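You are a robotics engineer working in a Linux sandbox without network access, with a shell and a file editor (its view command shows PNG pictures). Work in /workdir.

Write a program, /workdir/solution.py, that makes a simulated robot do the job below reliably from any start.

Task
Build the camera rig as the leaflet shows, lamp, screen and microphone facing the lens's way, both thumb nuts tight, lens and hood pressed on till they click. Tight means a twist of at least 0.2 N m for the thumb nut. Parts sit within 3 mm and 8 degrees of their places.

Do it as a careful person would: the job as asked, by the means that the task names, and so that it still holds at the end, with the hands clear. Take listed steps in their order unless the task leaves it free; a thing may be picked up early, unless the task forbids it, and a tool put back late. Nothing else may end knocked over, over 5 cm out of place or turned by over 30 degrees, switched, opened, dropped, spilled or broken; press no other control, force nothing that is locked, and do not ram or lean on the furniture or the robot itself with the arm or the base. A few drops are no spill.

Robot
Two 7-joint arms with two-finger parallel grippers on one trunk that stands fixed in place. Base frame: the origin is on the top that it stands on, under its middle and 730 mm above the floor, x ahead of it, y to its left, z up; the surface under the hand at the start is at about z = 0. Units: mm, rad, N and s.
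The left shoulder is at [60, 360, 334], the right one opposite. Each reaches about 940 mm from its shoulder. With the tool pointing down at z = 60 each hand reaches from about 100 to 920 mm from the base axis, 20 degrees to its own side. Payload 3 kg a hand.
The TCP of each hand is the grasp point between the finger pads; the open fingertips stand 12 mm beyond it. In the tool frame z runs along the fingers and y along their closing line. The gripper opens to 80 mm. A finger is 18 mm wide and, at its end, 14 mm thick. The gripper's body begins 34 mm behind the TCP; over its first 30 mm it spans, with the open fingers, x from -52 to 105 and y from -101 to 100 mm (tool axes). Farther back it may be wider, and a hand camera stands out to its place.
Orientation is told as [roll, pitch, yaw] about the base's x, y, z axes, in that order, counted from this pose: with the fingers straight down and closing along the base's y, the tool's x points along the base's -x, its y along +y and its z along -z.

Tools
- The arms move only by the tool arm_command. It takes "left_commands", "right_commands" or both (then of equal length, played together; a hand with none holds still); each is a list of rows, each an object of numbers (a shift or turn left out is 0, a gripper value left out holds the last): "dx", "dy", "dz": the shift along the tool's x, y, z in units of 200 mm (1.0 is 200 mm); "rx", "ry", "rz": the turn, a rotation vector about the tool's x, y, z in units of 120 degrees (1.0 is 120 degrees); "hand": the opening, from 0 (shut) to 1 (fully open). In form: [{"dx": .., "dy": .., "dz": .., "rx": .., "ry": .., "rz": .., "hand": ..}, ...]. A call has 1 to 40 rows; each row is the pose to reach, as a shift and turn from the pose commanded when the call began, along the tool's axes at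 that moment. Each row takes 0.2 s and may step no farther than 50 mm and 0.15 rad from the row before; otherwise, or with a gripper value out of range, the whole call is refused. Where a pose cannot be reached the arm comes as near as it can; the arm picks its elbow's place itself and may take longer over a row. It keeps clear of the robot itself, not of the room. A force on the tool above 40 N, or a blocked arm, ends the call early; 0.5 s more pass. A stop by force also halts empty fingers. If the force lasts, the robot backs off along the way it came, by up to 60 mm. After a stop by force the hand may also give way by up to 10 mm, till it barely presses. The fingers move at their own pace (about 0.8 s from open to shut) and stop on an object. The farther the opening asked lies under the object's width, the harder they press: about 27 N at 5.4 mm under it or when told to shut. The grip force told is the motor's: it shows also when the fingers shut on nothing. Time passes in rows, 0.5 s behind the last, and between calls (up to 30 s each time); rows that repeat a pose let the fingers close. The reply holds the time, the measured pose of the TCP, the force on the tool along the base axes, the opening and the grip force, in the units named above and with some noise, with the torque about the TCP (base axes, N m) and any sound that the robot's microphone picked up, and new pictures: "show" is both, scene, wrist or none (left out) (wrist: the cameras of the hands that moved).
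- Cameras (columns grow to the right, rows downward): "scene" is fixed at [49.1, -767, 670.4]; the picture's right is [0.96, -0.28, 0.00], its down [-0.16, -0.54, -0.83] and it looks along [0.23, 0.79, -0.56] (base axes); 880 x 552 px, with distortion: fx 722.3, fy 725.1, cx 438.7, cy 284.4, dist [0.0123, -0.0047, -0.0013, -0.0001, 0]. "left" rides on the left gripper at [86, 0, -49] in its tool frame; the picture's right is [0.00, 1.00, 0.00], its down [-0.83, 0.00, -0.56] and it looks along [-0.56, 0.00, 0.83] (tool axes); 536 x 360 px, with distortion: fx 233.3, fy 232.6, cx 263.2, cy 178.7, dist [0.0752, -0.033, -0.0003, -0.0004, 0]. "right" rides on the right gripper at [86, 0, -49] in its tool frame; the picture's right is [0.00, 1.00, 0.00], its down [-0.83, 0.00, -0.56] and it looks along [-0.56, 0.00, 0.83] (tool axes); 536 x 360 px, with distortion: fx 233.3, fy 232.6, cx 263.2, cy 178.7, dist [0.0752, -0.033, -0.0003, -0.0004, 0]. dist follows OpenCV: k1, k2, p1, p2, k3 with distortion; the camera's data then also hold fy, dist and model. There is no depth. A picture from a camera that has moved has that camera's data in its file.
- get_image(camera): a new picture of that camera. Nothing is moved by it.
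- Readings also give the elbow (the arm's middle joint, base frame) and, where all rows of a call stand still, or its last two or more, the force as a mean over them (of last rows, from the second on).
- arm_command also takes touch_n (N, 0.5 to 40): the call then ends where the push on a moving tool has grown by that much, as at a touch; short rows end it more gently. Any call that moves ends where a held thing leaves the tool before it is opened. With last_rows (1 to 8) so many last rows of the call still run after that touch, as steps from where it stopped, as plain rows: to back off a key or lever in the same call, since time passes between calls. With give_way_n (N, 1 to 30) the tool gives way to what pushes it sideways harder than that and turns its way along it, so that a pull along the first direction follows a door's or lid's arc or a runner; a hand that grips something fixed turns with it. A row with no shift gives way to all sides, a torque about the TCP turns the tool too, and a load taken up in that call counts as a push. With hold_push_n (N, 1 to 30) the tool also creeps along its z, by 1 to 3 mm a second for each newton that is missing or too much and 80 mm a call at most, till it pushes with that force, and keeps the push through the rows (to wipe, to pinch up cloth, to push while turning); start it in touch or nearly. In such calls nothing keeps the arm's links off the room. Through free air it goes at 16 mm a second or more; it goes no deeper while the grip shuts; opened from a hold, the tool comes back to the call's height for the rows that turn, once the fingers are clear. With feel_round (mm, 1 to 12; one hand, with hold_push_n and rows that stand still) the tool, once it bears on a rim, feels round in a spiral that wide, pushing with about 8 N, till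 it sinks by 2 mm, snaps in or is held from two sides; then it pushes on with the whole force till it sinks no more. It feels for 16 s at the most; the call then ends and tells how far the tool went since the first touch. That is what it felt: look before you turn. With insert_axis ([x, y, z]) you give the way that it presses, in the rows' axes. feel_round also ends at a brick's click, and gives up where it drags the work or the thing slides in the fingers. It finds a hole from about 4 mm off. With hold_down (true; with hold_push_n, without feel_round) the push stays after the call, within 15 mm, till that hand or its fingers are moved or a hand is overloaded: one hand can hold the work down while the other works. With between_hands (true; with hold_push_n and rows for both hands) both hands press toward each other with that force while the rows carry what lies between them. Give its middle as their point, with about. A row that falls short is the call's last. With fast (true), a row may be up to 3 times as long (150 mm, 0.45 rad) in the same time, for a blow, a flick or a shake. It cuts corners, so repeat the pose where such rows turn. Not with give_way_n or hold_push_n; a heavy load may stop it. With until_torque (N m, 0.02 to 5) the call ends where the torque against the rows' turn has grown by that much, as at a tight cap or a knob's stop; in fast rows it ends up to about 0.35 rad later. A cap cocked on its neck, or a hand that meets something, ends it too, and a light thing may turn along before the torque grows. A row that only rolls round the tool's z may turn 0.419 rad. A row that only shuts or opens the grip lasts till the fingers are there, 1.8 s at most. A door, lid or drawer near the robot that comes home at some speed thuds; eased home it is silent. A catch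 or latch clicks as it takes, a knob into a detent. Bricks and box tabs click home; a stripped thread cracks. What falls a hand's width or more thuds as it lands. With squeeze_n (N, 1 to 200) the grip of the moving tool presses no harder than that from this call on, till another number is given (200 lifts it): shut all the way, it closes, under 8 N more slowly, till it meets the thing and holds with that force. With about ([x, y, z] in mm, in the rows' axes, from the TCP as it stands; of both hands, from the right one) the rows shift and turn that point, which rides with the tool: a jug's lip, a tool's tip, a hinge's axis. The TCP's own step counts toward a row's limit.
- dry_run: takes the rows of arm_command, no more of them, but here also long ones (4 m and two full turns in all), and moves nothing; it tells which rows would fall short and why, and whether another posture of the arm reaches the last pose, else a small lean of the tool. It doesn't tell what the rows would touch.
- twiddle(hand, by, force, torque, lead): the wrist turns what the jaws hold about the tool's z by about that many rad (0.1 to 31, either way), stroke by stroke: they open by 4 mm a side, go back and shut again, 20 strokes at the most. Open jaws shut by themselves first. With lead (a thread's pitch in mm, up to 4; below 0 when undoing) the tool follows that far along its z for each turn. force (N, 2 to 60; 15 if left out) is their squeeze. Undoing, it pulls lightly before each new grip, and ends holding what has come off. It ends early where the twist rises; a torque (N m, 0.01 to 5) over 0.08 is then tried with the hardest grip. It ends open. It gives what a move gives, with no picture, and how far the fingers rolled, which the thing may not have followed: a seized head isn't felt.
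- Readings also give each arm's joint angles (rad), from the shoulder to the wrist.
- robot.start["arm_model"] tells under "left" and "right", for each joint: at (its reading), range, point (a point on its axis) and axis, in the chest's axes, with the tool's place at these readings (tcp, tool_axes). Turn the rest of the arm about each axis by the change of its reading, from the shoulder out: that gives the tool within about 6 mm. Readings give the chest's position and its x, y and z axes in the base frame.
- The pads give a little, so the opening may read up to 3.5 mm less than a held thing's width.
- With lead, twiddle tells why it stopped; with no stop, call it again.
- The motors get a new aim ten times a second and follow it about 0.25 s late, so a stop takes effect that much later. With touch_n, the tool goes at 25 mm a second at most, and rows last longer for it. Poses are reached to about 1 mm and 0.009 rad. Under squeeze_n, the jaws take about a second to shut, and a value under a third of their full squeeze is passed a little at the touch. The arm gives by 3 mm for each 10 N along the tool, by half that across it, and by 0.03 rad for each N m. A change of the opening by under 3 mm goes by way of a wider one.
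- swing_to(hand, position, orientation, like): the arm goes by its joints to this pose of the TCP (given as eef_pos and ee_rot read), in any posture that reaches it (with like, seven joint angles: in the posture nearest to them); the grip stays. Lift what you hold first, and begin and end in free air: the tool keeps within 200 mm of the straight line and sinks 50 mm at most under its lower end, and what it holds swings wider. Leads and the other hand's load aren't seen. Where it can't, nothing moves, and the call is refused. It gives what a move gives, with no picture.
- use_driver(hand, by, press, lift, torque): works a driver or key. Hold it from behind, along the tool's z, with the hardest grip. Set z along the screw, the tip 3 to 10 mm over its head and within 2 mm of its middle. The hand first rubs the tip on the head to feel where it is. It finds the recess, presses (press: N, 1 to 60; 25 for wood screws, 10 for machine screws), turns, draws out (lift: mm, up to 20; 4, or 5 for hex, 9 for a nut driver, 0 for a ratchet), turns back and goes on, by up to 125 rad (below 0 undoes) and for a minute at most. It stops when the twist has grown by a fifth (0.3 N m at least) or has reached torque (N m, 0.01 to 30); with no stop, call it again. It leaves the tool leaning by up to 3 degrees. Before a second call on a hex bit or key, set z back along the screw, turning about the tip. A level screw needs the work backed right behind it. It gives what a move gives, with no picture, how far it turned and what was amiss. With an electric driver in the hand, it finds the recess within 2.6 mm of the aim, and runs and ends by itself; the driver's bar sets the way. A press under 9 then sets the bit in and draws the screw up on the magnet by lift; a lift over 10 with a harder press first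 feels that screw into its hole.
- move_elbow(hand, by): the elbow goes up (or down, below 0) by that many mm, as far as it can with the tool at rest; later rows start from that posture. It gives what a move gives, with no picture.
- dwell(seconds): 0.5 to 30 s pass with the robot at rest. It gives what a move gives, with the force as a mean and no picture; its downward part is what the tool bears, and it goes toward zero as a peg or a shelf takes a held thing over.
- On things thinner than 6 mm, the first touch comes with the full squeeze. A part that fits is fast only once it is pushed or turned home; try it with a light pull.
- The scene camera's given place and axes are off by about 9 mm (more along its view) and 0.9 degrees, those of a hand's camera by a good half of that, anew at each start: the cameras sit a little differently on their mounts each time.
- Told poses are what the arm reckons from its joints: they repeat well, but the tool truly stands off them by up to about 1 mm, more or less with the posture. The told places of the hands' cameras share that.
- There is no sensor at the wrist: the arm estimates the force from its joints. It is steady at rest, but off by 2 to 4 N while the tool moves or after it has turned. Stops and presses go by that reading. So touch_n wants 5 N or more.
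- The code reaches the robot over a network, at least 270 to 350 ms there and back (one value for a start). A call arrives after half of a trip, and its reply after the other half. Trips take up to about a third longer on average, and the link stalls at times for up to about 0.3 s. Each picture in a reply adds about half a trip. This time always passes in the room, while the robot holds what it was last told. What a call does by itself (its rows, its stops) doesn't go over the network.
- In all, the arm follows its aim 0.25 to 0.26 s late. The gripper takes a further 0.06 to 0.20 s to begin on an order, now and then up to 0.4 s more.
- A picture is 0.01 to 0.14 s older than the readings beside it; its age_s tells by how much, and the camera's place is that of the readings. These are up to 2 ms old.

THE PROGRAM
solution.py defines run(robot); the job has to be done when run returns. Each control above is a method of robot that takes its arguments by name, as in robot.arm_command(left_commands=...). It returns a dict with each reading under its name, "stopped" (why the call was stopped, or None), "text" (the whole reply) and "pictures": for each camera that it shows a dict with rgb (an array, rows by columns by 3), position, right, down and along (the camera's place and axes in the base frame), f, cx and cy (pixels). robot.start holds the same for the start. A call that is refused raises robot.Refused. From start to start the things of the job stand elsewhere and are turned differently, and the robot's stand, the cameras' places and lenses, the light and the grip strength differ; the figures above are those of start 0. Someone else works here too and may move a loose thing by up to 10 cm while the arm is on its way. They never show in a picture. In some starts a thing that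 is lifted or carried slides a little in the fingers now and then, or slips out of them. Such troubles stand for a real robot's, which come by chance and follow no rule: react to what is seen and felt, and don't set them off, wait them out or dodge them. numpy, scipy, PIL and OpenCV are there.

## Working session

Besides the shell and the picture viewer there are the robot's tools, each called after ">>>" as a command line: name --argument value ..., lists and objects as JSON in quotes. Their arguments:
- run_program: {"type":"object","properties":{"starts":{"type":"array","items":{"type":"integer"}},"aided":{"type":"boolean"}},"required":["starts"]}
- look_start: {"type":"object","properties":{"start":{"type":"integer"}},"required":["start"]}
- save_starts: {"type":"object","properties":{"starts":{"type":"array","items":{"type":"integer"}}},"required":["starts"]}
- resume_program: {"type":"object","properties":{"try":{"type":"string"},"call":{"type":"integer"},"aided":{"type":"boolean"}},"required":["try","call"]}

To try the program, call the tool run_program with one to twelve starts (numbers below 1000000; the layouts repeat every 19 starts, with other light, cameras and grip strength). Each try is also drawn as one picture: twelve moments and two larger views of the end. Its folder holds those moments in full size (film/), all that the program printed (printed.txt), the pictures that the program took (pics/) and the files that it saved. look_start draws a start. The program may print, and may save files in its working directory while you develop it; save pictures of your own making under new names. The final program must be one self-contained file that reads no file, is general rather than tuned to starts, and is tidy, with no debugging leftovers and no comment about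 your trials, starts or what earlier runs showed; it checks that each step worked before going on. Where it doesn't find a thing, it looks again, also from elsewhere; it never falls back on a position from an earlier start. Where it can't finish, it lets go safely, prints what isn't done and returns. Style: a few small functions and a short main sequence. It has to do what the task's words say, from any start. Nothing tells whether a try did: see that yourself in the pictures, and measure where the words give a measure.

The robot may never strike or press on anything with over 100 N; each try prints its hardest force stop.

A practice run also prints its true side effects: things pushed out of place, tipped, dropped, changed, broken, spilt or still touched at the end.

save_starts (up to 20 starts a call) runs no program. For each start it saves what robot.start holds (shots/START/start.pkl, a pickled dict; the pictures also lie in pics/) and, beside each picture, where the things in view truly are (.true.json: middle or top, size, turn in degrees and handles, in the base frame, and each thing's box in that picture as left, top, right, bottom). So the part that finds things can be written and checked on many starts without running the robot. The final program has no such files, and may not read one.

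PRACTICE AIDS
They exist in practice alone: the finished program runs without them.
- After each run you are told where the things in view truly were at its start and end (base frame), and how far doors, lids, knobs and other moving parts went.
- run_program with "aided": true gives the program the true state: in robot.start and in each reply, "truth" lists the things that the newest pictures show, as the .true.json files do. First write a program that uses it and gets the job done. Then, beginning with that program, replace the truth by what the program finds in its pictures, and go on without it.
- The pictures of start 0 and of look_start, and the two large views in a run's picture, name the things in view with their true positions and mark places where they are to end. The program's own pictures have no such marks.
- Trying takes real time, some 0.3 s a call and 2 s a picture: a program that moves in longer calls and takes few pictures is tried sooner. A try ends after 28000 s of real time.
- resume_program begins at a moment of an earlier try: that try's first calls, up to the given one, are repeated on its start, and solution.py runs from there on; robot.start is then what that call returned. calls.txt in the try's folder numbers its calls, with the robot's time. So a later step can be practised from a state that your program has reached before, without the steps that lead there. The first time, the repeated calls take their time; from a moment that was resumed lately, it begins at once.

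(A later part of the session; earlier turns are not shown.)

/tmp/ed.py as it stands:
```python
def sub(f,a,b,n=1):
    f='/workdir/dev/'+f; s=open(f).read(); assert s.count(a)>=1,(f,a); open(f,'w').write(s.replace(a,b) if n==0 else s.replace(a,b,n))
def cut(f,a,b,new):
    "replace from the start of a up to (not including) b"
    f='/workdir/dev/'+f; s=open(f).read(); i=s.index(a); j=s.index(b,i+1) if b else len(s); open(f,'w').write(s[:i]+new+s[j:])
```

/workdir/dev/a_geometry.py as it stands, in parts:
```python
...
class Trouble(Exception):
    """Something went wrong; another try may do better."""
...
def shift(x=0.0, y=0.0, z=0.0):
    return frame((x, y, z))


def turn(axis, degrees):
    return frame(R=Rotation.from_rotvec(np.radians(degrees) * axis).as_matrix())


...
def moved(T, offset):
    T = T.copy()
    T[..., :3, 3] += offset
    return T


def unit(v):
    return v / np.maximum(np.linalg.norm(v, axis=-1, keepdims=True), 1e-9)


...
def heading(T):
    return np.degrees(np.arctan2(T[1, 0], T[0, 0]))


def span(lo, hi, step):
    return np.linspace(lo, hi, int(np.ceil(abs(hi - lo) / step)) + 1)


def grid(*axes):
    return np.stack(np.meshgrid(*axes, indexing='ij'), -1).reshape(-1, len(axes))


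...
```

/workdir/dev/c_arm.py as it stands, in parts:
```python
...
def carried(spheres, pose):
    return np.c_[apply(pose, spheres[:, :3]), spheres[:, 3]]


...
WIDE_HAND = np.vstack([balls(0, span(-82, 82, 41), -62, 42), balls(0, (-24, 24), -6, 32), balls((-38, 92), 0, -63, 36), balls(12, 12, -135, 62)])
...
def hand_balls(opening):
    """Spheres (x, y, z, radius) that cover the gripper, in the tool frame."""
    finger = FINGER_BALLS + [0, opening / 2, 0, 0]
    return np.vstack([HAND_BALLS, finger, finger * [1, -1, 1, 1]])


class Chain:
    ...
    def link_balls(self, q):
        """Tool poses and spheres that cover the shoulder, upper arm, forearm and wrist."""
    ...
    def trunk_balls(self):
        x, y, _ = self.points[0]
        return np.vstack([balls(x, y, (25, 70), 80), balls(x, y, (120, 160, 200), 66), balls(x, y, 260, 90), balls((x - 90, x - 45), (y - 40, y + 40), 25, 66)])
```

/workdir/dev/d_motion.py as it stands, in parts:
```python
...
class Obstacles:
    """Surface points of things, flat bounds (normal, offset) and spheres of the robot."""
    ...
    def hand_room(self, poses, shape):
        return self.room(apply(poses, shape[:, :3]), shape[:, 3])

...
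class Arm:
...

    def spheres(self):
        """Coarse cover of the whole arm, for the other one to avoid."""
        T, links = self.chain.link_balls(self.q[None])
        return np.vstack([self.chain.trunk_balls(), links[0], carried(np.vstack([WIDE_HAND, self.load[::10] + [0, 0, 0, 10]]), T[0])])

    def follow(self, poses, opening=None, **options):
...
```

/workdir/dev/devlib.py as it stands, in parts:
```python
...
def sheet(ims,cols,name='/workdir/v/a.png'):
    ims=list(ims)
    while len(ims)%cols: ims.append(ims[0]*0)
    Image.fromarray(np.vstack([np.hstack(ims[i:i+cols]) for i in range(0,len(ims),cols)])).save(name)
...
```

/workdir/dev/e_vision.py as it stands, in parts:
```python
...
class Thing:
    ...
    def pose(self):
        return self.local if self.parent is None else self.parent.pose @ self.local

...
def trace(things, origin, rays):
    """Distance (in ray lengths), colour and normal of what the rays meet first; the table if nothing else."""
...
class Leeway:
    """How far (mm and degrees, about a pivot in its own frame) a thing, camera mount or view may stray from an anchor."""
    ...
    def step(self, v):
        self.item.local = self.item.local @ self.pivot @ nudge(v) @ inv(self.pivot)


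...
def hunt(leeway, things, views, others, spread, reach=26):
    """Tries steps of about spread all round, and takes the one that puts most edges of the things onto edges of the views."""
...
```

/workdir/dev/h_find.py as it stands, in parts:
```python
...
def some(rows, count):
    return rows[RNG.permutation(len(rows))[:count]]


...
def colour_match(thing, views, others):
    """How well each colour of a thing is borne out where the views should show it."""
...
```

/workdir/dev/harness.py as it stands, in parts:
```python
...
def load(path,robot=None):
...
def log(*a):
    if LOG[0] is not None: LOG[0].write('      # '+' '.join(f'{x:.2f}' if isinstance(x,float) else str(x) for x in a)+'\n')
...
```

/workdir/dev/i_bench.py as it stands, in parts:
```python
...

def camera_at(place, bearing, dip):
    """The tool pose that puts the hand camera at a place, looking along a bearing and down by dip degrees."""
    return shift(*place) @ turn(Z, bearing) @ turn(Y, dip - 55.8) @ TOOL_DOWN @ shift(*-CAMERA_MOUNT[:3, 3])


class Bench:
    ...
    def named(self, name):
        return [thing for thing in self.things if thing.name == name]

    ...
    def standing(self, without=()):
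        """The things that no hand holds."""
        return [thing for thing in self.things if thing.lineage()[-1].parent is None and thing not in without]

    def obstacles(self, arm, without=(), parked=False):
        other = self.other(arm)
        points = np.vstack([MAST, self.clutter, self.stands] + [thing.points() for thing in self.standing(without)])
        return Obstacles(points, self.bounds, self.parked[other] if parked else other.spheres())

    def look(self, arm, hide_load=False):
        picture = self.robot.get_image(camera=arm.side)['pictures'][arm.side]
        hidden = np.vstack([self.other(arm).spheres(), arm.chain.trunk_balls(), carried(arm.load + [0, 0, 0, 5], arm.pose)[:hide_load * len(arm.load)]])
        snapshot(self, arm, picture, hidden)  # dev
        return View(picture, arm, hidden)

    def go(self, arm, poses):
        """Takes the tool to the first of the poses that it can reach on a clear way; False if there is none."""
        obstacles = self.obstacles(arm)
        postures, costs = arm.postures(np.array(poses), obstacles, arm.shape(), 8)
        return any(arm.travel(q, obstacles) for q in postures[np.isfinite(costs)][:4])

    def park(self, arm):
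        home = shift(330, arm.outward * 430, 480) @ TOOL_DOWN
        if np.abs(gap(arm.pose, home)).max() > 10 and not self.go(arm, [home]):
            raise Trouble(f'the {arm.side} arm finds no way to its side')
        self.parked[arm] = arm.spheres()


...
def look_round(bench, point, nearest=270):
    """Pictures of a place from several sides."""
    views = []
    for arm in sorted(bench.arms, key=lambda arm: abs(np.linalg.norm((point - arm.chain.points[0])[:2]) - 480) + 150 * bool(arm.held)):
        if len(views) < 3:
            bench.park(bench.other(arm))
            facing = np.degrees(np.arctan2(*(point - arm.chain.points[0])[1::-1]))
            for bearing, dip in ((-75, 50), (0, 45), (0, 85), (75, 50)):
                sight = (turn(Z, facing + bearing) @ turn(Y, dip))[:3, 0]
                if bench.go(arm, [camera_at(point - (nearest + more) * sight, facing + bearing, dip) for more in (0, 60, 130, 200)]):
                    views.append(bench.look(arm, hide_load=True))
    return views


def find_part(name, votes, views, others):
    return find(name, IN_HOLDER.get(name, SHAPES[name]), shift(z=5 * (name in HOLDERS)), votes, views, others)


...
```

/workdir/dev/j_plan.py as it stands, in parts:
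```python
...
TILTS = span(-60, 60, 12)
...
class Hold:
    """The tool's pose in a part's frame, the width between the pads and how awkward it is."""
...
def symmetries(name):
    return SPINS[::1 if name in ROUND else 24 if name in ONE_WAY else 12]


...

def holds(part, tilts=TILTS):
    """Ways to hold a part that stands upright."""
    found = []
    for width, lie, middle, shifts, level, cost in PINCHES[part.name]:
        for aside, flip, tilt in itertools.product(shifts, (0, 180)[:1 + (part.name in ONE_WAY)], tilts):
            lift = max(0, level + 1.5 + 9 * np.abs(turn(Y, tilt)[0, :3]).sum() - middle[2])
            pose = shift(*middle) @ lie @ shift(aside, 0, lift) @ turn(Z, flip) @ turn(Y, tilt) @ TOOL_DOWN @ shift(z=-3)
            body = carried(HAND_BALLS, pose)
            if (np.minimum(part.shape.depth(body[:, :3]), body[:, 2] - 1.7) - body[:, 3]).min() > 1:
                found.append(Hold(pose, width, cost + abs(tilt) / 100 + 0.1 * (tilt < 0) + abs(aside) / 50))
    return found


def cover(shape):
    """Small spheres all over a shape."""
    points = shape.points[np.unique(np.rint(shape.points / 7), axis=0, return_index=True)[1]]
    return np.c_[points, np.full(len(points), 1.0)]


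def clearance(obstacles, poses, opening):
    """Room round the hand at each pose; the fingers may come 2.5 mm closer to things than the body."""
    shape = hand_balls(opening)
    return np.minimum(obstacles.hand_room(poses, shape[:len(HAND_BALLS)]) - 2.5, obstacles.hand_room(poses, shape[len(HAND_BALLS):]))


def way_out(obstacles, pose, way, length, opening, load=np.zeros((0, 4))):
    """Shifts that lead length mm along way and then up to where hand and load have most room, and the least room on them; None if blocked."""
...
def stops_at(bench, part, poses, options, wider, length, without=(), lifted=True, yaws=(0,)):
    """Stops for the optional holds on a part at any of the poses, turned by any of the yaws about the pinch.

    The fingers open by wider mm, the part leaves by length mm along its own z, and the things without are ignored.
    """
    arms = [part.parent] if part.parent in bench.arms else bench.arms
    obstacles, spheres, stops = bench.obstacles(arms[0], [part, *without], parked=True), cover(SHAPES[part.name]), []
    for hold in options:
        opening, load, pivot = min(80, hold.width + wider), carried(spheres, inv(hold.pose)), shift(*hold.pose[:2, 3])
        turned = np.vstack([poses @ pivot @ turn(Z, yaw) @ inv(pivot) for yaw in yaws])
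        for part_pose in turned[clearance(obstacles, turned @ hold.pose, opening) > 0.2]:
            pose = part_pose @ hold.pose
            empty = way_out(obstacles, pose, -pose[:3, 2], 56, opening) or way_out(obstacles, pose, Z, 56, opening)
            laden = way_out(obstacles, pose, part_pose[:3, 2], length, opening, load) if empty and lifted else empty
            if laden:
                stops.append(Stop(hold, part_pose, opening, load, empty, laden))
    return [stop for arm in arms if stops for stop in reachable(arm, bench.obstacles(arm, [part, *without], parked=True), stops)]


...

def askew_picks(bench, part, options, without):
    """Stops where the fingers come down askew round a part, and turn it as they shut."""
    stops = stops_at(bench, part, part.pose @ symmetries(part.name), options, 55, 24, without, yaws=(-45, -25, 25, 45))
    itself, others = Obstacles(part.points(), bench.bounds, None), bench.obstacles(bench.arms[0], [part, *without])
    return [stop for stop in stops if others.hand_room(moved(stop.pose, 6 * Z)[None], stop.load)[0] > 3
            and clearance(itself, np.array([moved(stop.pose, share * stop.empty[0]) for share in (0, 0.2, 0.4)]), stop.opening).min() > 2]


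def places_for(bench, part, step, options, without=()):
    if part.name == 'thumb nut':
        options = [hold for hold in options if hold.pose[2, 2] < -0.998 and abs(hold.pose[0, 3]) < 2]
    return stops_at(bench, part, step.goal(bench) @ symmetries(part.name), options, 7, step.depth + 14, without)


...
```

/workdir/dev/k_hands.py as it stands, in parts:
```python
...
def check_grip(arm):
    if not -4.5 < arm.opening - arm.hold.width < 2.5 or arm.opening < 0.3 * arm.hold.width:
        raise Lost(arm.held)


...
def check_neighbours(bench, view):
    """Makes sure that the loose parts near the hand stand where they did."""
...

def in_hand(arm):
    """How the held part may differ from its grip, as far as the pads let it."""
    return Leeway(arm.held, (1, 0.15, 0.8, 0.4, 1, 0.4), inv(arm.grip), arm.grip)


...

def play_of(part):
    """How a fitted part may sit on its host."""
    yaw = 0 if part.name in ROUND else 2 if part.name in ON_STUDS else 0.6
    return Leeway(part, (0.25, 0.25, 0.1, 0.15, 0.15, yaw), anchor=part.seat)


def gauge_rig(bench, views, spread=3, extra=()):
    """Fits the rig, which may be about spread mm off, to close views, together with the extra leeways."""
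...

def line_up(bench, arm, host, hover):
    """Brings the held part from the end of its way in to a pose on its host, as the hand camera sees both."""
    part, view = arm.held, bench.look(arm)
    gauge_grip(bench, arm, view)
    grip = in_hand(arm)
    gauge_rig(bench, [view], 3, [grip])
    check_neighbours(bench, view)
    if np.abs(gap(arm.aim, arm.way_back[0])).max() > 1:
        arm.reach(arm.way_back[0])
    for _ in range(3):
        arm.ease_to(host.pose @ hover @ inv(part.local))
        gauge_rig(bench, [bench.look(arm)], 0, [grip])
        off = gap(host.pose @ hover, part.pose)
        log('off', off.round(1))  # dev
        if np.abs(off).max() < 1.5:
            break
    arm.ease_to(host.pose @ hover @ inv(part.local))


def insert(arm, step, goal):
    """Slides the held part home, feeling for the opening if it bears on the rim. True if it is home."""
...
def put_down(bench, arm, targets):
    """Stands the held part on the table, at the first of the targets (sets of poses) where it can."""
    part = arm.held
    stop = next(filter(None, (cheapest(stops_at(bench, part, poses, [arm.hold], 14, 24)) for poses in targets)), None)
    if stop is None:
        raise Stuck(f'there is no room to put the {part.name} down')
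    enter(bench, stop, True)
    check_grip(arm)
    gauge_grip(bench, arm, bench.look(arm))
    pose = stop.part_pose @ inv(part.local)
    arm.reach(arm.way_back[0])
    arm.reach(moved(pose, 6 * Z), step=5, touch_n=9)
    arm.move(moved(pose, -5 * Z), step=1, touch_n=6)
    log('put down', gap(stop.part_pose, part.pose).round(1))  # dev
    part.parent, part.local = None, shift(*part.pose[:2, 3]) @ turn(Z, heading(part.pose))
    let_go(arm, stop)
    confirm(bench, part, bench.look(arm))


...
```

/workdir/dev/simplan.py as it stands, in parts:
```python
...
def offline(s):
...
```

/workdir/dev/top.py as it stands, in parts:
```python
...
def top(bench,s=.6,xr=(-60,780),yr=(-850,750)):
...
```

```bash
cd /workdir/dev; cat l_steps.py; cat simplan.py; cat /tmp/why.py
```

```text
from k_hands import *
# ---------------------------------------------------------------- making room for a step


def clear_way(bench, part, step=None, depth=0):
    """Moves one thing that keeps the part from being picked up or put on, or else the part itself."""
    others, options = loose_parts(bench, part), holds(part)
    square = picks_of(bench, part, options, others)
    ends = [note_blockers(square or askew_picks(bench, part, options, others), others)]
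    if step and square:
        ends.append(note_blockers(places_for(bench, part, step, options, others), others))
        if not ends[1]:
            return tow_rig(bench, step)
    if not ends[0] or depth > 2:
        raise Stuck(f'no hand gets at the {part.name}')
    stops = len(ends) > 1 and best_pair(*ends) or [cheapest(end) for end in ends]
    blockers = [thing for stop in stops for thing in stop.blockers]
    if not square and not blockers:
        log('##### askew', part.name)  # dev
        pick(bench, part, stops[0])
        return put_away(bench, stops[0].arm)
    nearest = min(others, key=lambda thing: min(np.linalg.norm(thing.centre - stop.pose[:3, 3]) for stop in stops))
    set_aside(bench, min(blockers, key=lambda thing: -thing.centre[2], default=nearest), depth=depth + 1)


def move_to(bench, part, targets, depth=0):
    """Carries a part to the first of the targets (sets of poses on the table) that it can be carried to."""
    options = holds(part)
    picks = picks_of(bench, part, options)
    if not picks:
        clear_way(bench, part, depth=depth)
        return move_to(bench, part, targets, depth)
    options = list({stop.hold: None for stop in sorted(picks, key=lambda stop: stop.cost)})[:12]
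    for poses in targets:
        pair = best_pair(picks, stops_at(bench, part, poses, options, 14, 24))
        if pair:
            pick(bench, part, pair[0])
            return put_down(bench, pair[0].arm, [pair[1].part_pose[None]])
    raise Stuck(f'there is no room for the {part.name}')


def set_aside(bench, part, places=(), depth=0):
    """Moves a part to a free spot; with places, turned so that it can be carried from there to one of them."""
    def targets():
        options = list({stop.hold: None for stop in sorted(places, key=lambda stop: stop.cost)})[:6]
        for spot in free_spots(bench, part):
            onward = places and best_pair(stops_at(bench, part, spot @ SPINS[::2], options, 14, 24), places)
            if onward or not places:
                yield onward[0].part_pose @ symmetries(part.name) if onward else spot @ SPINS[::3]

    log('##### set aside', part.name, len(places))  # dev
    move_to(bench, part, targets(), depth)


def arrange(bench, step):
    """Moves things till a part for the step can be carried to its seat in one go. Returns that part and where to pick it."""
    for _ in range(8):
        parts = [part for part in bench.named(step.name) if part.parent is None]
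        options = holds(parts[0])
        places = {part: places_for(bench, part, step, options) for part in parts}
        picks = {part: picks_of(bench, part, options) for part in parts}
        pairs = {part: best_pair(picks[part], places[part]) for part in parts}
        part = min(parts, key=lambda part: sum(stop.cost for stop in pairs[part]) if pairs[part] else 1e3 - bool(picks[part]))
        if pairs[part]:
            return part, pairs[part][0]
        if picks[part] and places[part] and part.name not in HOLDERS:
            set_aside(bench, part, places[part])
        else:
            clear_way(bench, part, step)
    raise Stuck(f'the way of the {step.name} stays blocked')


def imagined(bench, base_pose):
    """A copy of the bench to think with, the rig at another pose."""
    trial, twins = copy.copy(bench), {thing: copy.copy(thing) for thing in bench.things}
    trial.things = list(twins.values())
    for twin in trial.things:
        twin.parent = twins.get(twin.parent, twin.parent)
    trial.named('baseplate')[0].local = base_pose
    return trial


def built_in_thought(trial, steps):
    """Gives each step with the loose parts for it; then one of them counts as fitted."""
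    for step in steps:
        parts = [part for part in trial.named(step.name) if part.parent is None]
        yield step, parts
        parts[0].parent, parts[0].local, parts[0].shape = trial.named(step.host)[0], step.seat, SHAPES[step.name]


def rescue_parts(bench):
    """Sets aside the parts that no hand could get at once the rig has grown beside them."""
    base = bench.named('baseplate')[0]
    trial, shut_in = imagined(bench, base.pose), {}
    for _, parts in built_in_thought(trial, STEPS):
        for part in parts:
            if part.name not in HOLDERS and np.linalg.norm(part.centre - base.centre) < 220 and not picks_of(trial, part, holds(part), loose_parts(trial)):
                shut_in[bench.things[trial.things.index(part)]] = True
    log('##### shut in', [part.name for part in shut_in])  # dev
    for part in shut_in:
        set_aside(bench, part)


# ---------------------------------------------------------------- towing the rig, which is too heavy to carry

POST = np.array([55, 38, 0])


def trail(pose, bearing, length):
    """Poses of the baseplate as its post is drawn along a bearing and its far corner drags behind."""
    post, yaw, poses = apply(pose, POST), heading(pose), []
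    for _ in range(0, length + 1, 5):
        poses.append(shift(*post[:2]) @ turn(Z, yaw) @ shift(*-POST))
        post = post + 5 * turn(Z, bearing)[:3, 0]
        yaw += np.degrees(5 / 160 * np.sin(np.radians(bearing - yaw) - np.arctan2(POST[1], POST[0])))
    return np.array(poses)


def tow_routes(bench, step):
    """Trails that end where the step and the later ones have room, with the loose parts in their way; the easiest first."""
    base, loose, routes = bench.named('baseplate')[0], loose_parts(bench), []
    fixed = bench.obstacles(bench.arms[0], loose + bench.rig())
    body = np.vstack([carried(cover(thing.shape)[::3], inv(base.pose) @ thing.pose) for thing in bench.rig()] + [balls(span(-100, 100, 7), (-60, 60), 8, 1)])
    body, front = body[body[:, 2] > 7], balls(span(-40, 40, 20), span(-170, -70, 20), (50, 110), 5)
    for aside, length in itertools.product(span(-75, 75, 15), (40, 70, 100, 130, 160)):
        poses = trail(base.pose, heading(base.pose) + 35 + aside, length)
        rooms = fixed.hand_room(poses[::2], body)
        trunks = [np.linalg.norm(poses[-1, :2, 3] - arm.chain.points[0][:2]) for arm in bench.arms]
        if (rooms > np.minimum(rooms[0] - 2, 6)).all() and min(trunks) > 260:
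            swept = cKDTree(apply(poses[::2], body[:, :3]).reshape(-1, 3))
            blockers = [part for part in loose if swept.query(part.points()[::5], distance_upper_bound=14)[0].min() < 14]
            routes.append((len(blockers) + length / 100 + abs(aside) / 150 - fixed.hand_room(poses[-1:], front)[0] / 8, poses, blockers))
    for _, poses, blockers in sorted(routes, key=lambda route: route[0])[:20]:
        trial = imagined(bench, poses[-1])
        if all(places_for(trial, parts[0], later, holds(parts[0]), loose_parts(trial))
               for later, parts in built_in_thought(trial, STEPS[STEPS.index(step):]) if later is step or later.name in TIGHT_SPOTS):
            yield poses, blockers


def tow_stop(bench, poses):
    """The best stop at the post from which the arm can follow the whole trail."""
    base = bench.named('baseplate')[0]
    for stop in sorted(stops_at(bench, base, poses[:1], holds(base, TILTS[3:-3]), 14, 0, lifted=False), key=lambda stop: stop.cost):
        arm, obstacles = stop.arm, bench.obstacles(stop.arm, bench.rig(), parked=True)
        q, ok = arm.chain.solve(poses @ stop.hold.pose, np.tile(stop.postures[0], (len(poses), 1)))
        if ok.all() and arm.chain.slack(q).min() > 0.15 and obstacles.arm_room(arm.chain, q, hand_balls(stop.opening)).min() > 0:
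            return stop


def tow(bench, stop, poses):
    """Draws the rig along by its post, pulling up so that the table bears less of it."""
    arm, base = stop.arm, bench.named('baseplate')[0]
    log('===== tow', arm.side, poses[0, :2, 3], heading(poses[0]), poses[-1, :2, 3], heading(poses[-1]))  # dev
    arm.set_opening(stop.opening)
    enter(bench, stop, False)
    arm.reach(arm.way_back[0])
    gauge_rig(bench, [bench.look(arm)])
    way = base.pose @ inv(poses[0]) @ poses @ stop.hold.pose
    arm.reach(moved(way[0], 0.6 * stop.empty[0]), way[0], step=5, touch_n=9)
    arm.set_opening(0)
    arm.move(*moved(way, 6 * Z), step=5)
    arm.move(moved(arm.aim, (way[0, 2, 3] - arm.aim[2, 3]) * Z))
    end = arm.pose @ inv(stop.hold.pose)
    base.local = shift(*end[:2, 3]) @ turn(Z, heading(end))
    arm.set_opening(stop.opening + 10)
    leave(arm, stop.empty @ (way[0, :3, :3] @ arm.aim[:3, :3].T))
    gauge_rig(bench, [bench.look(arm)] + look_round(bench, base.centre, 220), 12)


def tow_rig(bench, step):
    """Clears a route and tows the rig to where it has room for the step."""
    for poses, blockers in tow_routes(bench, step):
        stop = tow_stop(bench, poses)
        if stop:
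            log('##### tow route', [part.name for part in blockers])  # dev
            bench.kept_free = poses
            for part in blockers:
                set_aside(bench, part)
            bench.kept_free = poses[:0]
            return tow(bench, stop, poses)
    raise Stuck(f'the rig has no room for the {step.name}')
"""offline: plan all steps on the saved layouts, teleporting the parts"""
from harness import *
from devlib import *
import l_steps
from l_steps import *
def offline(s):
    real=[f for f in sorted(glob.glob('/workdir/runs/0[2-9]*_start*/ck_*explored.pkl')) if int(f.split('start')[1].split('/')[0])%19==s]
    b=load(real[-1] if real else f'/tmp/bench{s}.pkl')
    b.kept_free=np.zeros((0,4,4))
    for a in b.arms: a.shunned=[]
    for t in b.things:
        if t.name in SHAPES: t.shape=IN_HOLDER.get(t.name,SHAPES[t.name])
    L=b.things[0].pose
    if len(b.named('leaflet'))<2: b.things.append(Thing('leaflet',LEAFLET,shift(468 if s in (8,11) else 518,L[1,3]-665)@turn(Y,30)))
    note_walls(b); b.clutter=b.clutter[b.clutter[:,0]<(-b.bounds[1,3]-130 if real else 440)]
    b.parked={a:a.spheres() for a in b.arms}
    return b
def tag(stop): return f'{stop.arm.side[0]}w{stop.hold.width:.0f}t{np.degrees(np.arcsin(stop.hold.pose[2,0])):.0f}'
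out=[]
def pick(b,part,stop): stop.arm.held=part; out.append(f'[{part.name}:{tag(stop)}')
def put_down(b,arm,targets): arm.held.local=targets[0][0]; out.append(f'->{arm.held.local[:2,3].round()}]')
def tow(b,stop,poses):
    b.named('baseplate')[0].local=poses[-1]; out.append(f'[TOW {tag(stop)} {5*len(poses)-5}mm -> {poses[-1,:2,3].round()} {heading(poses[-1]):.0f}]')
def put_away(b,arm):
    out.append('ASKEW'); put_down(b,arm,[next(free_spots(b,arm.held))[None]])
l_steps.pick,l_steps.put_down,l_steps.tow,l_steps.put_away=pick,put_down,tow,put_away
def play(s,upto=99):
    b=offline(s); base=b.named('baseplate')[0]; out.clear(); t0=time.time()
    try: rescue_parts(b)
    except Trouble as e: out.append(f'**ROOM {e}**')
    out.append(f'({time.time()-t0:.0f}s)')
    for step in STEPS[:upto]:
        try:
            part,stop=arrange(b,step)
            if stop.cost>1.6: out.append(f'{step.name[:7]}:{tag(stop)}/{stop.cost:.1f}')
        except Trouble as e: out.append(f'**{step.name}: {e}**'); part=[p for p in b.named(step.name) if p.parent is None][0]
        if step.name=='thumb nut':
            ob=b.obstacles(b.arms[0],[part]); h=[h for h in holds(part) if h.pose[2,2]<-.998][0]; r=clearance(ob,step.goal(b)@SPINS@h.pose,42).min()
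            if r<3: out.append(f'nut spin room {r:.0f}')
        if part.name in HOLDERS: b.things.append(Thing('holder',Shape(HOLDERS[part.name]),part.pose))
        part.parent,part.local,part.shape=b.named(step.host)[0],step.seat,SHAPES[part.name]
    print(s,base.pose[:2,3].round(),round(heading(base.pose)),f'{time.time()-t0:.0f}s',' '.join(out),flush=True)
    return b
if __name__=='__main__':
    for s in map(int,sys.argv[1:]): play(s)
import sys; sys.path.insert(0,'/workdir/dev')
from simplan import *
import j_plan
def why(b,part,poses,wider,length,without):
    ob=b.obstacles(b.arms[0],[part,*without],parked=True); sp=cover(SHAPES[part.name]); n=[0,0]; stops=[]
    for hold in holds(part):
        op=min(80,hold.width+wider); load=carried(sp,inv(hold.pose))
        for P in poses[clearance(ob,poses@hold.pose,op)>.2]:
            n[0]+=1; pose=P@hold.pose
            e=way_out(ob,pose,-pose[:3,2],56,op) or way_out(ob,pose,Z,56,op); l=e and way_out(ob,pose,P[:3,2],length,op,load)
            if l: stops.append(Stop(hold,P,op,load,e,l))
    print('   fits',n[0],'ways',len(stops),end=' ')
    for arm in b.arms if stops else ():
        o=b.obstacles(arm,[part,*without],parked=True); G=np.array([s.pose for s in stops]); seeds=arm.chain.seeds(G)
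        q,ok=arm.chain.solve(np.repeat(G,6,0),seeds.reshape(-1,7),18,.5); ok&=arm.chain.slack(q)>.1; q=q[ok]
        print('|',arm.side,'ik',ok.sum(),end=' ')
        if not len(q): continue
        T,links=arm.chain.link_balls(q); shape=HAND_BALLS[::6]; hand=apply(T,shape[:,:3]); coarse=np.concatenate([links,np.c_[hand,np.tile(shape[:,3:],(len(q),1,1))][:,::5]],1)
        g=[o.room(hand,shape[:,3]),o.room(links[:,3:,:3],links[0,3:,3])-12]
        for own,oth in ((coarse[:,3:],o.spheres[None]),(coarse[:,12:],arm.chain.trunk_balls()[None]),(coarse[:,12:],links[:,:4])):
            g.append((np.linalg.norm(own[:,:,None,:3]-oth[:,None,:,:3],axis=-1)-own[:,:,None,3]-oth[:,None,:,3]).min((1,2))-10)
        g=np.array(g).T; k=g.min(1).argmax(); print('best gaps(hand,links,other,trunk,self)',g[k].round(),'n ok',(g.min(1)>-8).sum(),'final',len(list(reachable(arm,o,stops))),end=' ')
    print()
if __name__=='__main__':
  for arg in sys.argv[1:]:
    s,name=arg.split(':'); b=offline(int(s))
    for step in STEPS:
        parts=[p for p in b.named(step.name) if p.parent is None]
        if step.name.startswith(name):
            for part in parts:
                print(s,step.name,part.pose[:2,3].round(),round(heading(part.pose))); why(b,part,part.pose@symmetries(part.name),14,24,loose_parts(b))
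            print('  place'); why(b,part,step.goal(b)@symmetries(part.name),7,step.depth+14,loose_parts(b))
        part=parts[0]; part.parent,part.local,part.shape=b.named(step.host)[0],step.seat,SHAPES[part.name]
```

```bash
cd /workdir/dev; cp -r /workdir/dev /workdir/dev_bak_023 2>/dev/null; cat > /tmp/e1.py <<'EOF'
import sys; sys.path.insert(0,'/tmp')
from ed import *
sub('d_motion.py','''    def spheres(self):
        """Coarse cover of the whole arm, for the other one to avoid."""
        T, links = self.chain.link_balls(self.q[None])
        return np.vstack([self.chain.trunk_balls(), links[0], carried(np.vstack([WIDE_HAND, self.load[::10] + [0, 0, 0, 10]]), T[0])])
''','''    def spheres(self, snug=False):
        """Cover of the whole arm: wide for the other one to avoid, or snug to mask it in pictures."""
        hand = hand_balls(self.opening) + [0, 0, 0, 1.5] if snug else np.vstack([WIDE_HAND, self.load[::10] + [0, 0, 0, 10]])
        return np.vstack([self.chain.trunk_balls(), self.chain.link_balls(self.q[None])[1][0], carried(hand, self.pose)])
''')
sub('i_bench.py','self.other(arm).spheres(), arm.chain','self.other(arm).spheres(snug=True), arm.chain')
sub('i_bench.py','''def camera_at(place''','''def sight(bearing, dip):
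    return (turn(Z, bearing) @ turn(Y, dip))[:3, 0]


def camera_at(place''')
sub('i_bench.py','''                sight = (turn(Z, facing + bearing) @ turn(Y, dip))[:3, 0]
                if bench.go(arm, [camera_at(point - (nearest + more) * sight, facing + bearing, dip) for more in (0, 60, 130, 200)]):''','''                places = [point - (nearest + more) * sight(facing + bearing, dip) for more in (0, 60, 130, 200)]
                if bench.go(arm, [camera_at(place, facing + bearing, dip) for place in places]):''')
sub('i_bench.py','''def find_part(name''','''def look_across(bench, arm):
    """A picture from the other hand (if it has room) of what a hand holds, from where much of it shows beside the fingers."""
    other, part, hand = bench.other(arm), arm.held, carried(hand_balls(arm.opening), arm.pose)
    points, offers = some(part.points(), 50), []
    for bearing, dip, distance in grid(span(0, 340, 20), (5, 18, 32), (190, 250, 330)):
        eye = part.centre - distance * sight(bearing, dip)
        past_hand = np.linalg.norm(np.cross(unit(points - eye)[:, None], hand[:, :3] - eye), axis=2) > hand[:, 3]
        shown = past_hand.all(1) & (trace(bench.standing(), eye, points - eye)[0] > 1)
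        offers.append((shown.mean() * (0.3 + abs(sight(bearing, dip) @ arm.pose[:3, 1])) / distance, camera_at(eye, bearing, dip + 18)))
    poses = [pose for _, pose in sorted(offers, key=lambda offer: -offer[0])[:110]]
    views = [bench.look(other)] if bench.go(other, poses) else []
    bench.park(other)
    return views


def find_part(name''')
cut('k_hands.py','def in_hand(arm):','def play_of','''def in_hand(arm, share=1.0):
    """How the held part may differ from its grip, as far as the pads let it."""
    return Leeway(arm.held, (share, 0.15, 0.8 * share, 0.4, share, 0.4), inv(arm.grip), arm.grip)


def across(views):
    """How the pictures after the first, which the other arm took, may be off."""
    return [Leeway(view, (1, 1, 1, 0.15, 0.15, 0.15), anchor=np.eye(4)) for view in views[1:]]


def likeliest_grip(bench, arm, views):
    """Tries the held part where it was gripped and slid from there. Returns how well the best is borne out, and how far that is off."""
    part, start, tried = arm.held, arm.grip, []
    for spread, reach, doubt in ((0, 0, 0), (2, 18, 0.06), (6, 40, 0.12), (12, 60, 0.12)):
        part.local = arm.grip = start
        if spread:
            hunt(in_hand(arm), [part], views, bench.things, spread * np.array([1, 0, 1, 0, 1.4, 0]), reach)
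            arm.grip = part.local
        belief = fit([in_hand(arm), *across(views)], views, bench.things, (4, 2))[0] + 0.6 * colour_match(part, views, bench.things)
        tried.append((belief - doubt if spread else max(belief, 0.4), part.local))
        if spread and max(t[0] for t in tried) > 0.85:
            break
    arm.grip, (belief, part.local) = start, max(tried, key=lambda t: t[0])
    log('grip', len(views), [round(float(t[0]), 2) for t in tried], gap(inv(start), inv(part.local))[[0, 2, 4]])  # dev
    return belief, np.abs(gap(inv(start), inv(part.local))).max()


def gauge_grip(bench, arm, wary=False):
    """Finds how the part sits in the fingers, in doubt with the other hand's camera as well. Returns the pictures."""
    part, views = arm.held, [bench.look(arm)]
    belief, off = likeliest_grip(bench, arm, views)
    if wary or belief < 0.62 or off > 2:
        views += look_across(bench, arm)
        likeliest_grip(bench, arm, views)
    arm.grip = part.local
    if np.abs(gap(inv(part.local), arm.hold.pose)).max() > 3.5:
        arm.hold, arm.load = Hold(inv(part.local), arm.hold.width), carried(cover(part.shape), part.local)
        raise Trouble(f'the {part.name} has slid in the fingers')
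    return views


''')
cut('k_hands.py','def line_up(','    if np.abs(gap(arm.aim, arm.way_back[0]))','''def line_up(bench, arm, host, hover, wary):
    """Brings the held part from the end of its way in to a pose on its host, as the hand cameras see both."""
    part, views = arm.held, gauge_grip(bench, arm, wary)
    gauge_rig(bench, views, 3, [in_hand(arm), *across(views)])
    check_neighbours(bench, views[0])
    arm.grip = part.local
    grip = in_hand(arm, 0.25 if views[1:] else 0.8)
''')
sub('k_hands.py','''    for _ in range(3):
        check_grip(arm)
        line_up(bench, arm, host, seat @ shift(z=step.depth + 4))''','''    for attempt in range(3):
        check_grip(arm)
        line_up(bench, arm, host, seat @ shift(z=step.depth + 4), attempt or part.name in HOLDERS)''')
sub('k_hands.py','gauge_grip(bench, arm, bench.look(arm))','gauge_grip(bench, arm)')
EOF
python3 /tmp/e1.py; cat replay.py; cat /tmp/sh2.py; ls /workdir/runs | tail -15; ls /workdir/runs/020_start24/*.pkl | head -40
```

```text
from harness import *
from devlib import *
from m_main import *
class Shot:
    def __init__(s,run,n):
        d=pickle.load(open(f'/workdir/runs/{run}/views/{n:04d}.pkl','rb')); s.d=d; s.n=n
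        s.arms={k:FakeArm(k,d['mount']) for k in d['poses']}
        for k,a in s.arms.items(): a.pose=d['poses'][k]
        s.arm=s.arms[d['side']]; pic=dict(d['pic'],rgb=cv2.imdecode(d['png'],1))
        s.view=mkview(s.arm,pic,d['pose'],d['opening'],d['hidden']); s.things=[]
        for name,ns,local,parent in d['things']:
            shape=LEAFLET if name=='leaflet' else Shape(HOLDERS['filter']) if name=='holder' else IN_HOLDER[name] if name in IN_HOLDER and ns==2 else SHAPES[name]
            s.things.append(Thing(name,shape,local))
        for t,(_,_,_,p) in zip(s.things,d['things']): t.parent=None if p is None else s.arms[p] if isinstance(p,str) else s.things[p]
        s.held=next((t for t in s.things if t.parent is s.arm),None)
        s.rig=[t for t in s.things if t.lineage()[-1].name=='baseplate']; s.base=s.rig[0] if s.rig else None
    def named(s,n): return [t for t in s.things if t.name==n]
    def nominal(s):
        for t in s.rig[1:]:
            t.local=min((seat for n,seat in [(x.name,x.seat) for x in STEPS] if n==t.name),key=lambda T:np.linalg.norm(T[:3,3]-t.local[:3,3]))
    def draw(s,things=None,z=1.6,crop=(70,30,466,330)):
        v=s.view; im=(255*np.clip(v.image*.5,0,1)**.6).astype(np.uint8); x0,y0,x1,y1=crop
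        M=np.array([[-z,0,z*x1],[0,-z,z*y1]],float); im=cv2.warpAffine(im,M,(int(z*(x1-x0)),int(z*(y1-y0))),flags=cv2.INTER_CUBIC)
        for t in (s.rig+[s.held]*(s.held is not None) if things is None else things):
            m=Match(v,t,s.things,2,1500)
            for p,o,w in zip(m.pixels,m.offsets,m.weights/np.maximum(m.expected,1e-6)):
                q=M@np.r_[p,1]; cv2.circle(im,(int(q[0]*8),int(q[1]*8)),5,(0,255,0) if w>.3 and abs(o)<.6 else (255,255,0) if w>.3 else (255,0,255),-1,8,3)
        cv2.putText(im,str(s.n),(3,14),0,.5,(255,0,0),1); return im
def shots(run): return [int(os.path.basename(f)[:4]) for f in sorted(glob.glob(f'/workdir/runs/{run}/views/*.pkl'))]
import sys; sys.path.insert(0,'/workdir/dev')
from replay import *
# usage: sh2.py run:n:name ...   zoomed overlay on one thing
ims=[]
for a in sys.argv[1:]:
    r,n,name=a.split(':'); s=Shot(r if '_' in r else '016_start'+r,int(n))
    t=s.held if name=='held' else min((t for t in s.things if t.name.startswith(name)),key=lambda t:np.linalg.norm(t.centre-s.arm.pose[:3,3]))
    im=overlay(s.view,[t],s.things,half=max(t.shape.radius*1.1,32),n=400); cv2.putText(im,a,(3,14),0,.5,(255,0,0),1); ims.append(im)
sheet(ims,3)
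016_start9
017_start10
018_start10
019_start15
020_start19
020_start20
020_start21
020_start22
020_start24
020_start28
020_start30
020_start33
021_start30
022_start30
023_start30
/workdir/runs/020_start24/ck_0049_0.pkl
/workdir/runs/020_start24/ck_0049_explored.pkl
/workdir/runs/020_start24/ck_0067_hover.pkl
/workdir/runs/020_start24/ck_0072_1.pkl
/workdir/runs/020_start24/ck_0090_hover.pkl
/workdir/runs/020_start24/ck_0096_2.pkl
/workdir/runs/020_start24/ck_0114_hover.pkl
/workdir/runs/020_start24/ck_0119_3.pkl
/workdir/runs/020_start24/ck_0134_hover.pkl
/workdir/runs/020_start24/ck_0140_4.pkl
/workdir/runs/020_start24/ck_0155_hover.pkl
/workdir/runs/020_start24/ck_0161_5.pkl
/workdir/runs/020_start24/ck_0174_hover.pkl
/workdir/runs/020_start24/ck_0182_hover.pkl
/workdir/runs/020_start24/ck_0190_hover.pkl
/workdir/runs/020_start24/ck_0196_6.pkl
/workdir/runs/020_start24/ck_0210_hover.pkl
/workdir/runs/020_start24/ck_0216_7.pkl
/workdir/runs/020_start24/ck_0232_hover.pkl
/workdir/runs/020_start24/ck_0240_hover.pkl
/workdir/runs/020_start24/ck_0246_8.pkl
/workdir/runs/020_start24/ck_0282_hover.pkl
/workdir/runs/020_start24/ck_0294_9.pkl
/workdir/runs/020_start24/ck_0309_hover.pkl
/workdir/runs/020_start24/ck_0319_10.pkl
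/workdir/runs/020_start24/ck_0361_hover.pkl
/workdir/runs/020_start24/ck_0366_11.pkl
/workdir/runs/020_start24/ck_0408_hover.pkl
/workdir/runs/020_start24/ck_0413_12.pkl
/workdir/runs/020_start24/ck_0430_hover.pkl
/workdir/runs/020_start24/ck_0436_13.pkl
/workdir/runs/020_start24/ck_0450_hover.pkl
/workdir/runs/020_start24/ck_0456_14.pkl
/workdir/runs/020_start24/ck_0471_hover.pkl
/workdir/runs/020_start24/ck_0477_15.pkl
/workdir/runs/020_start24/ck_0501_hover.pkl
/workdir/runs/020_start24/ck_0509_hover.pkl
/workdir/runs/020_start24/ck_0517_hover.pkl
/workdir/runs/020_start24/ck_0528_hover.pkl
/workdir/runs/020_start24/ck_0536_hover.pkl
```

```bash
cd /workdir/dev; cat /tmp/c9.py /tmp/c12.py; cat top.py | head -30
```

```text
import sys; sys.path.insert(0,'/workdir/dev')
from simplan import *
b=offline(9); b.bounds[1,3]=-742; part=b.named('battery')[0]
L=b.things[0].pose; F=shift(*L[:2,3])@turn(Z,heading(L)); g=grid(span(0,195,6),(-210,210),span(0,257,6)); g=g[(g[:,0]>g[:,2]*.577)&(g[:,0]<195-g[:,2]*47/257)]
b.clutter=np.vstack([b.clutter,apply(F,g)]); ob=b.obstacles(b.arms[0],[part]); res=[]
for yaw,tilt,roll,h in itertools.product(range(0,360,10),range(-84,85,12),(-30,-20,-10,0,10,20,30),(38,)):
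    T=part.pose@shift(z=h)@turn(Z,yaw)@turn(X,roll)@turn(Y,tilt)@TOOL_DOWN@shift(z=-3)
    op=abs(np.cos(np.radians(yaw)))*30+abs(np.sin(np.radians(yaw)))*18+10
    res.append((clearance(ob,T[None],op)[0],yaw,tilt,roll))
res=np.array(res)
for r in (0,10,20,30):
    k=res[np.abs(res[:,3])==r]; print(r,k[np.argsort(-k[:,0])[:8]].round().tolist())
import sys; sys.path.insert(0,'/workdir/dev')
from simplan import *
b=offline(12); part=b.named('windscreen')[0]; print([(l.pose[:2,3],heading(l.pose)) for l in b.named('leaflet')],b.bounds[1:,3],part.pose[:3,3]); ob=b.obstacles(b.arms[0],[part]); res=[]
for yaw,tilt,back in itertools.product(range(0,360,5),range(-72,73,12),(0,6)):
    T=part.pose@shift(z=19+back)@turn(Z,yaw)@turn(Y,tilt)@TOOL_DOWN@shift(z=-3)
    res.append((clearance(ob,T[None],43)[0],yaw,tilt,back))
res=np.array(res); print(res[np.argsort(-res[:,0])[:12]].round().tolist())
from harness import *
from devlib import *
def top(bench,s=.6,xr=(-60,780),yr=(-850,750)):
    im=np.full((int((xr[1]-xr[0])*s),int((yr[1]-yr[0])*s),3),200,np.uint8); px=lambda p:(int((yr[1]-p[1])*s),int((xr[1]-p[0])*s))
    C=bench.clutter
    for p in C[np.argsort(C[:,2])]: cv2.circle(im,px(p),1,(255,max(0,int(255-p[2]*1.75)),0),-1)
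    for t in bench.things:
        for so in t.shape.solids:
            h=cv2.convexHull(np.array([px(p) for p in apply(t.pose,so.hull)])); cv2.fillConvexPoly(im,h,tuple(float(c) for c in COLOURS[so.colour]*160)); cv2.polylines(im,[h],True,(0,0,0))
    for t in bench.things:
        if t.name=='baseplate': cv2.line(im,px(t.pose[:3,3]),px(apply(t.pose,np.array([0,-120,0.]))),(255,0,0),2)
    for y in(360,-360): cv2.circle(im,px((60,y)),int(80*s),(0,0,0))
    return im
if __name__=='__main__':
    sheet([top(load(f)) for f in sys.argv[1:]],2 if len(sys.argv)>2 else 1)
```

```bash
cd /workdir/dev; cat > /tmp/t3.py <<'EOF'
import sys; sys.path.insert(0,'/workdir/dev')
from simplan import *
from top import top
sheet([top(offline(s),.5) for s in (9,12,15)],2)
for s in (9,12,15):
    b=offline(s); print(s,b.bounds[1:,3],[(l.pose[:2,3],heading(l.pose)) for l in b.named('leaflet')])
EOF
python3 /tmp/t3.py; ls /workdir/shots | tr '\n' ' '; ls /workdir/runs | tr '\n' ' '
```

```text
9 [-741.91 -585.21] [(array([534.13, -49.79]), np.float64(-0.060265817474205084)), (array([ 517.91, -711.22]), np.float64(0.4812881054122343))]
12 [-742.   -653.33] [(array([520.96,  18.33]), np.float64(-1.888252671482336)), (array([ 518.  , -646.67]), np.float64(0.0))]
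15 [-741.1  -905.76] [(array([518.27, 270.76]), np.float64(-5.322908537822072)), (array([ 517.1 , -410.81]), np.float64(0.17178925395870473))]
0 1 10 11 12 13 14 15 16 17 18 2 3 4 5 6 7 8 9 002_start1 003_start0 004_start9 005_start9 006_start9 007_start15 007_start2 008_start0 008_start1 008_start2 008_start3 008_start4 008_start5 008_start6 008_start7 008_start8 008_start9 009_start10 009_start11 009_start12 009_start13 009_start14 009_start15 009_start16 009_start17 009_start18 010_start0 010_start1 011_start9 012_start10 012_start14 013_start10 014_start10 015_start10 016_start0 016_start1 016_start10 016_start14 016_start3 016_start9 017_start10 018_start10 019_start15 020_start19 020_start20 020_start21 020_start22 020_start24 020_start28 020_start30 020_start33 021_start30 022_start30 023_start30 
```

View /workdir/v/a.png

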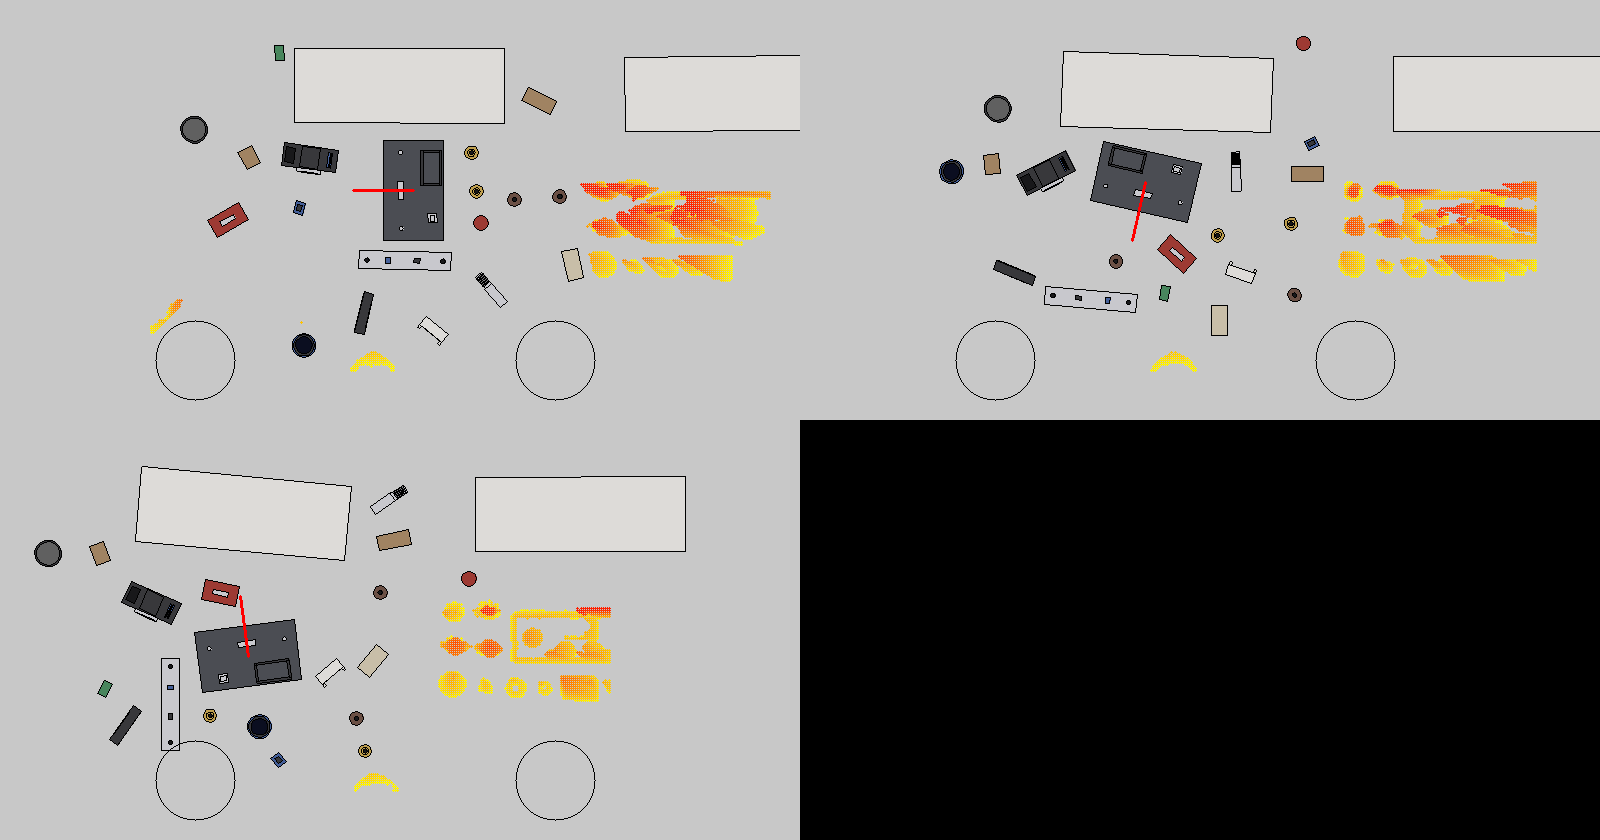

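```bash
cd /workdir/dev; cat > /tmp/e2.py <<'EOF'
import sys; sys.path.insert(0,'/tmp')
from ed import *
sub('j_plan.py','''def holds(part, tilts=TILTS):
    """Ways to hold a part that stands upright."""''','''def holds(part, tilts=TILTS, back=3):
    """Ways to hold a part that stands upright, with the pads' middle back mm short of the pinch."""''')
sub('j_plan.py','@ TOOL_DOWN @ shift(z=-3)','@ TOOL_DOWN @ shift(z=-back)')
sub('j_plan.py','''            laden = way_out(obstacles, pose, part_pose[:3, 2], length, opening, load) if empty and lifted else empty
''','''            laden = way_out(obstacles, pose, part_pose[:3, 2], length, opening, load) if empty and lifted else empty
            if empty and not laden and len(yaws) > 1:
                laden = way_out(obstacles, pose, unit(0.3 * Z - pose[:3, 2]), 56, hold.width, load)
''')
cut('j_plan.py','def askew_picks(','def places_for','''def awkward_picks(bench, part, without):
    """Stops at a part that is hard to get at: steep or shallow pinches, or fingers that come askew and turn it as they shut."""
    options = holds(part, span(-72, 72, 12)) + holds(part, span(-72, 72, 12), 8)
    itself, others = Obstacles(part.points(), bench.bounds, None), bench.obstacles(bench.arms[0], [part, *without])
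    for wider, yaws in ((10, (0, -5, 5)), (22, (-18, 18, -26, 26, -34, 34)), (55, (-25, 25, -45, 45))):
        stops = [stop for stop in stops_at(bench, part, part.pose @ symmetries(part.name), options, wider, 24, without, yaws=yaws)
                 if others.hand_room(moved(stop.pose, 6 * Z)[None], stop.load)[0] > 2
                 and clearance(itself, np.array([moved(stop.pose, share * stop.empty[0]) for share in (0, 0.2, 0.4)]), stop.opening).min() > 1]
        if stops:
            return stops
    return []


''')
sub('l_steps.py','askew_picks(bench, part, options, others)','awkward_picks(bench, part, others)')
EOF
python3 /tmp/e2.py; (timeout 550 python3 simplan.py 9 > /tmp/s9.txt 2>&1 &) ; timeout 550 python3 simplan.py 12; cat /tmp/s9.txt
```

```text
12 [416.  59.] -103 80s (8s) [release plate:rw32t12 ->[ 601. -312.]] nut spin room 2 **windscreen: no hand gets at the windscreen** monitor:lw20t60/1.8
9 [399. -77.] -180 79s (13s) [power bank:rw60t12 ASKEW ->[338. 320.]] [battery:lw30t72 ASKEW ->[358. 320.]] nut spin room 2
```

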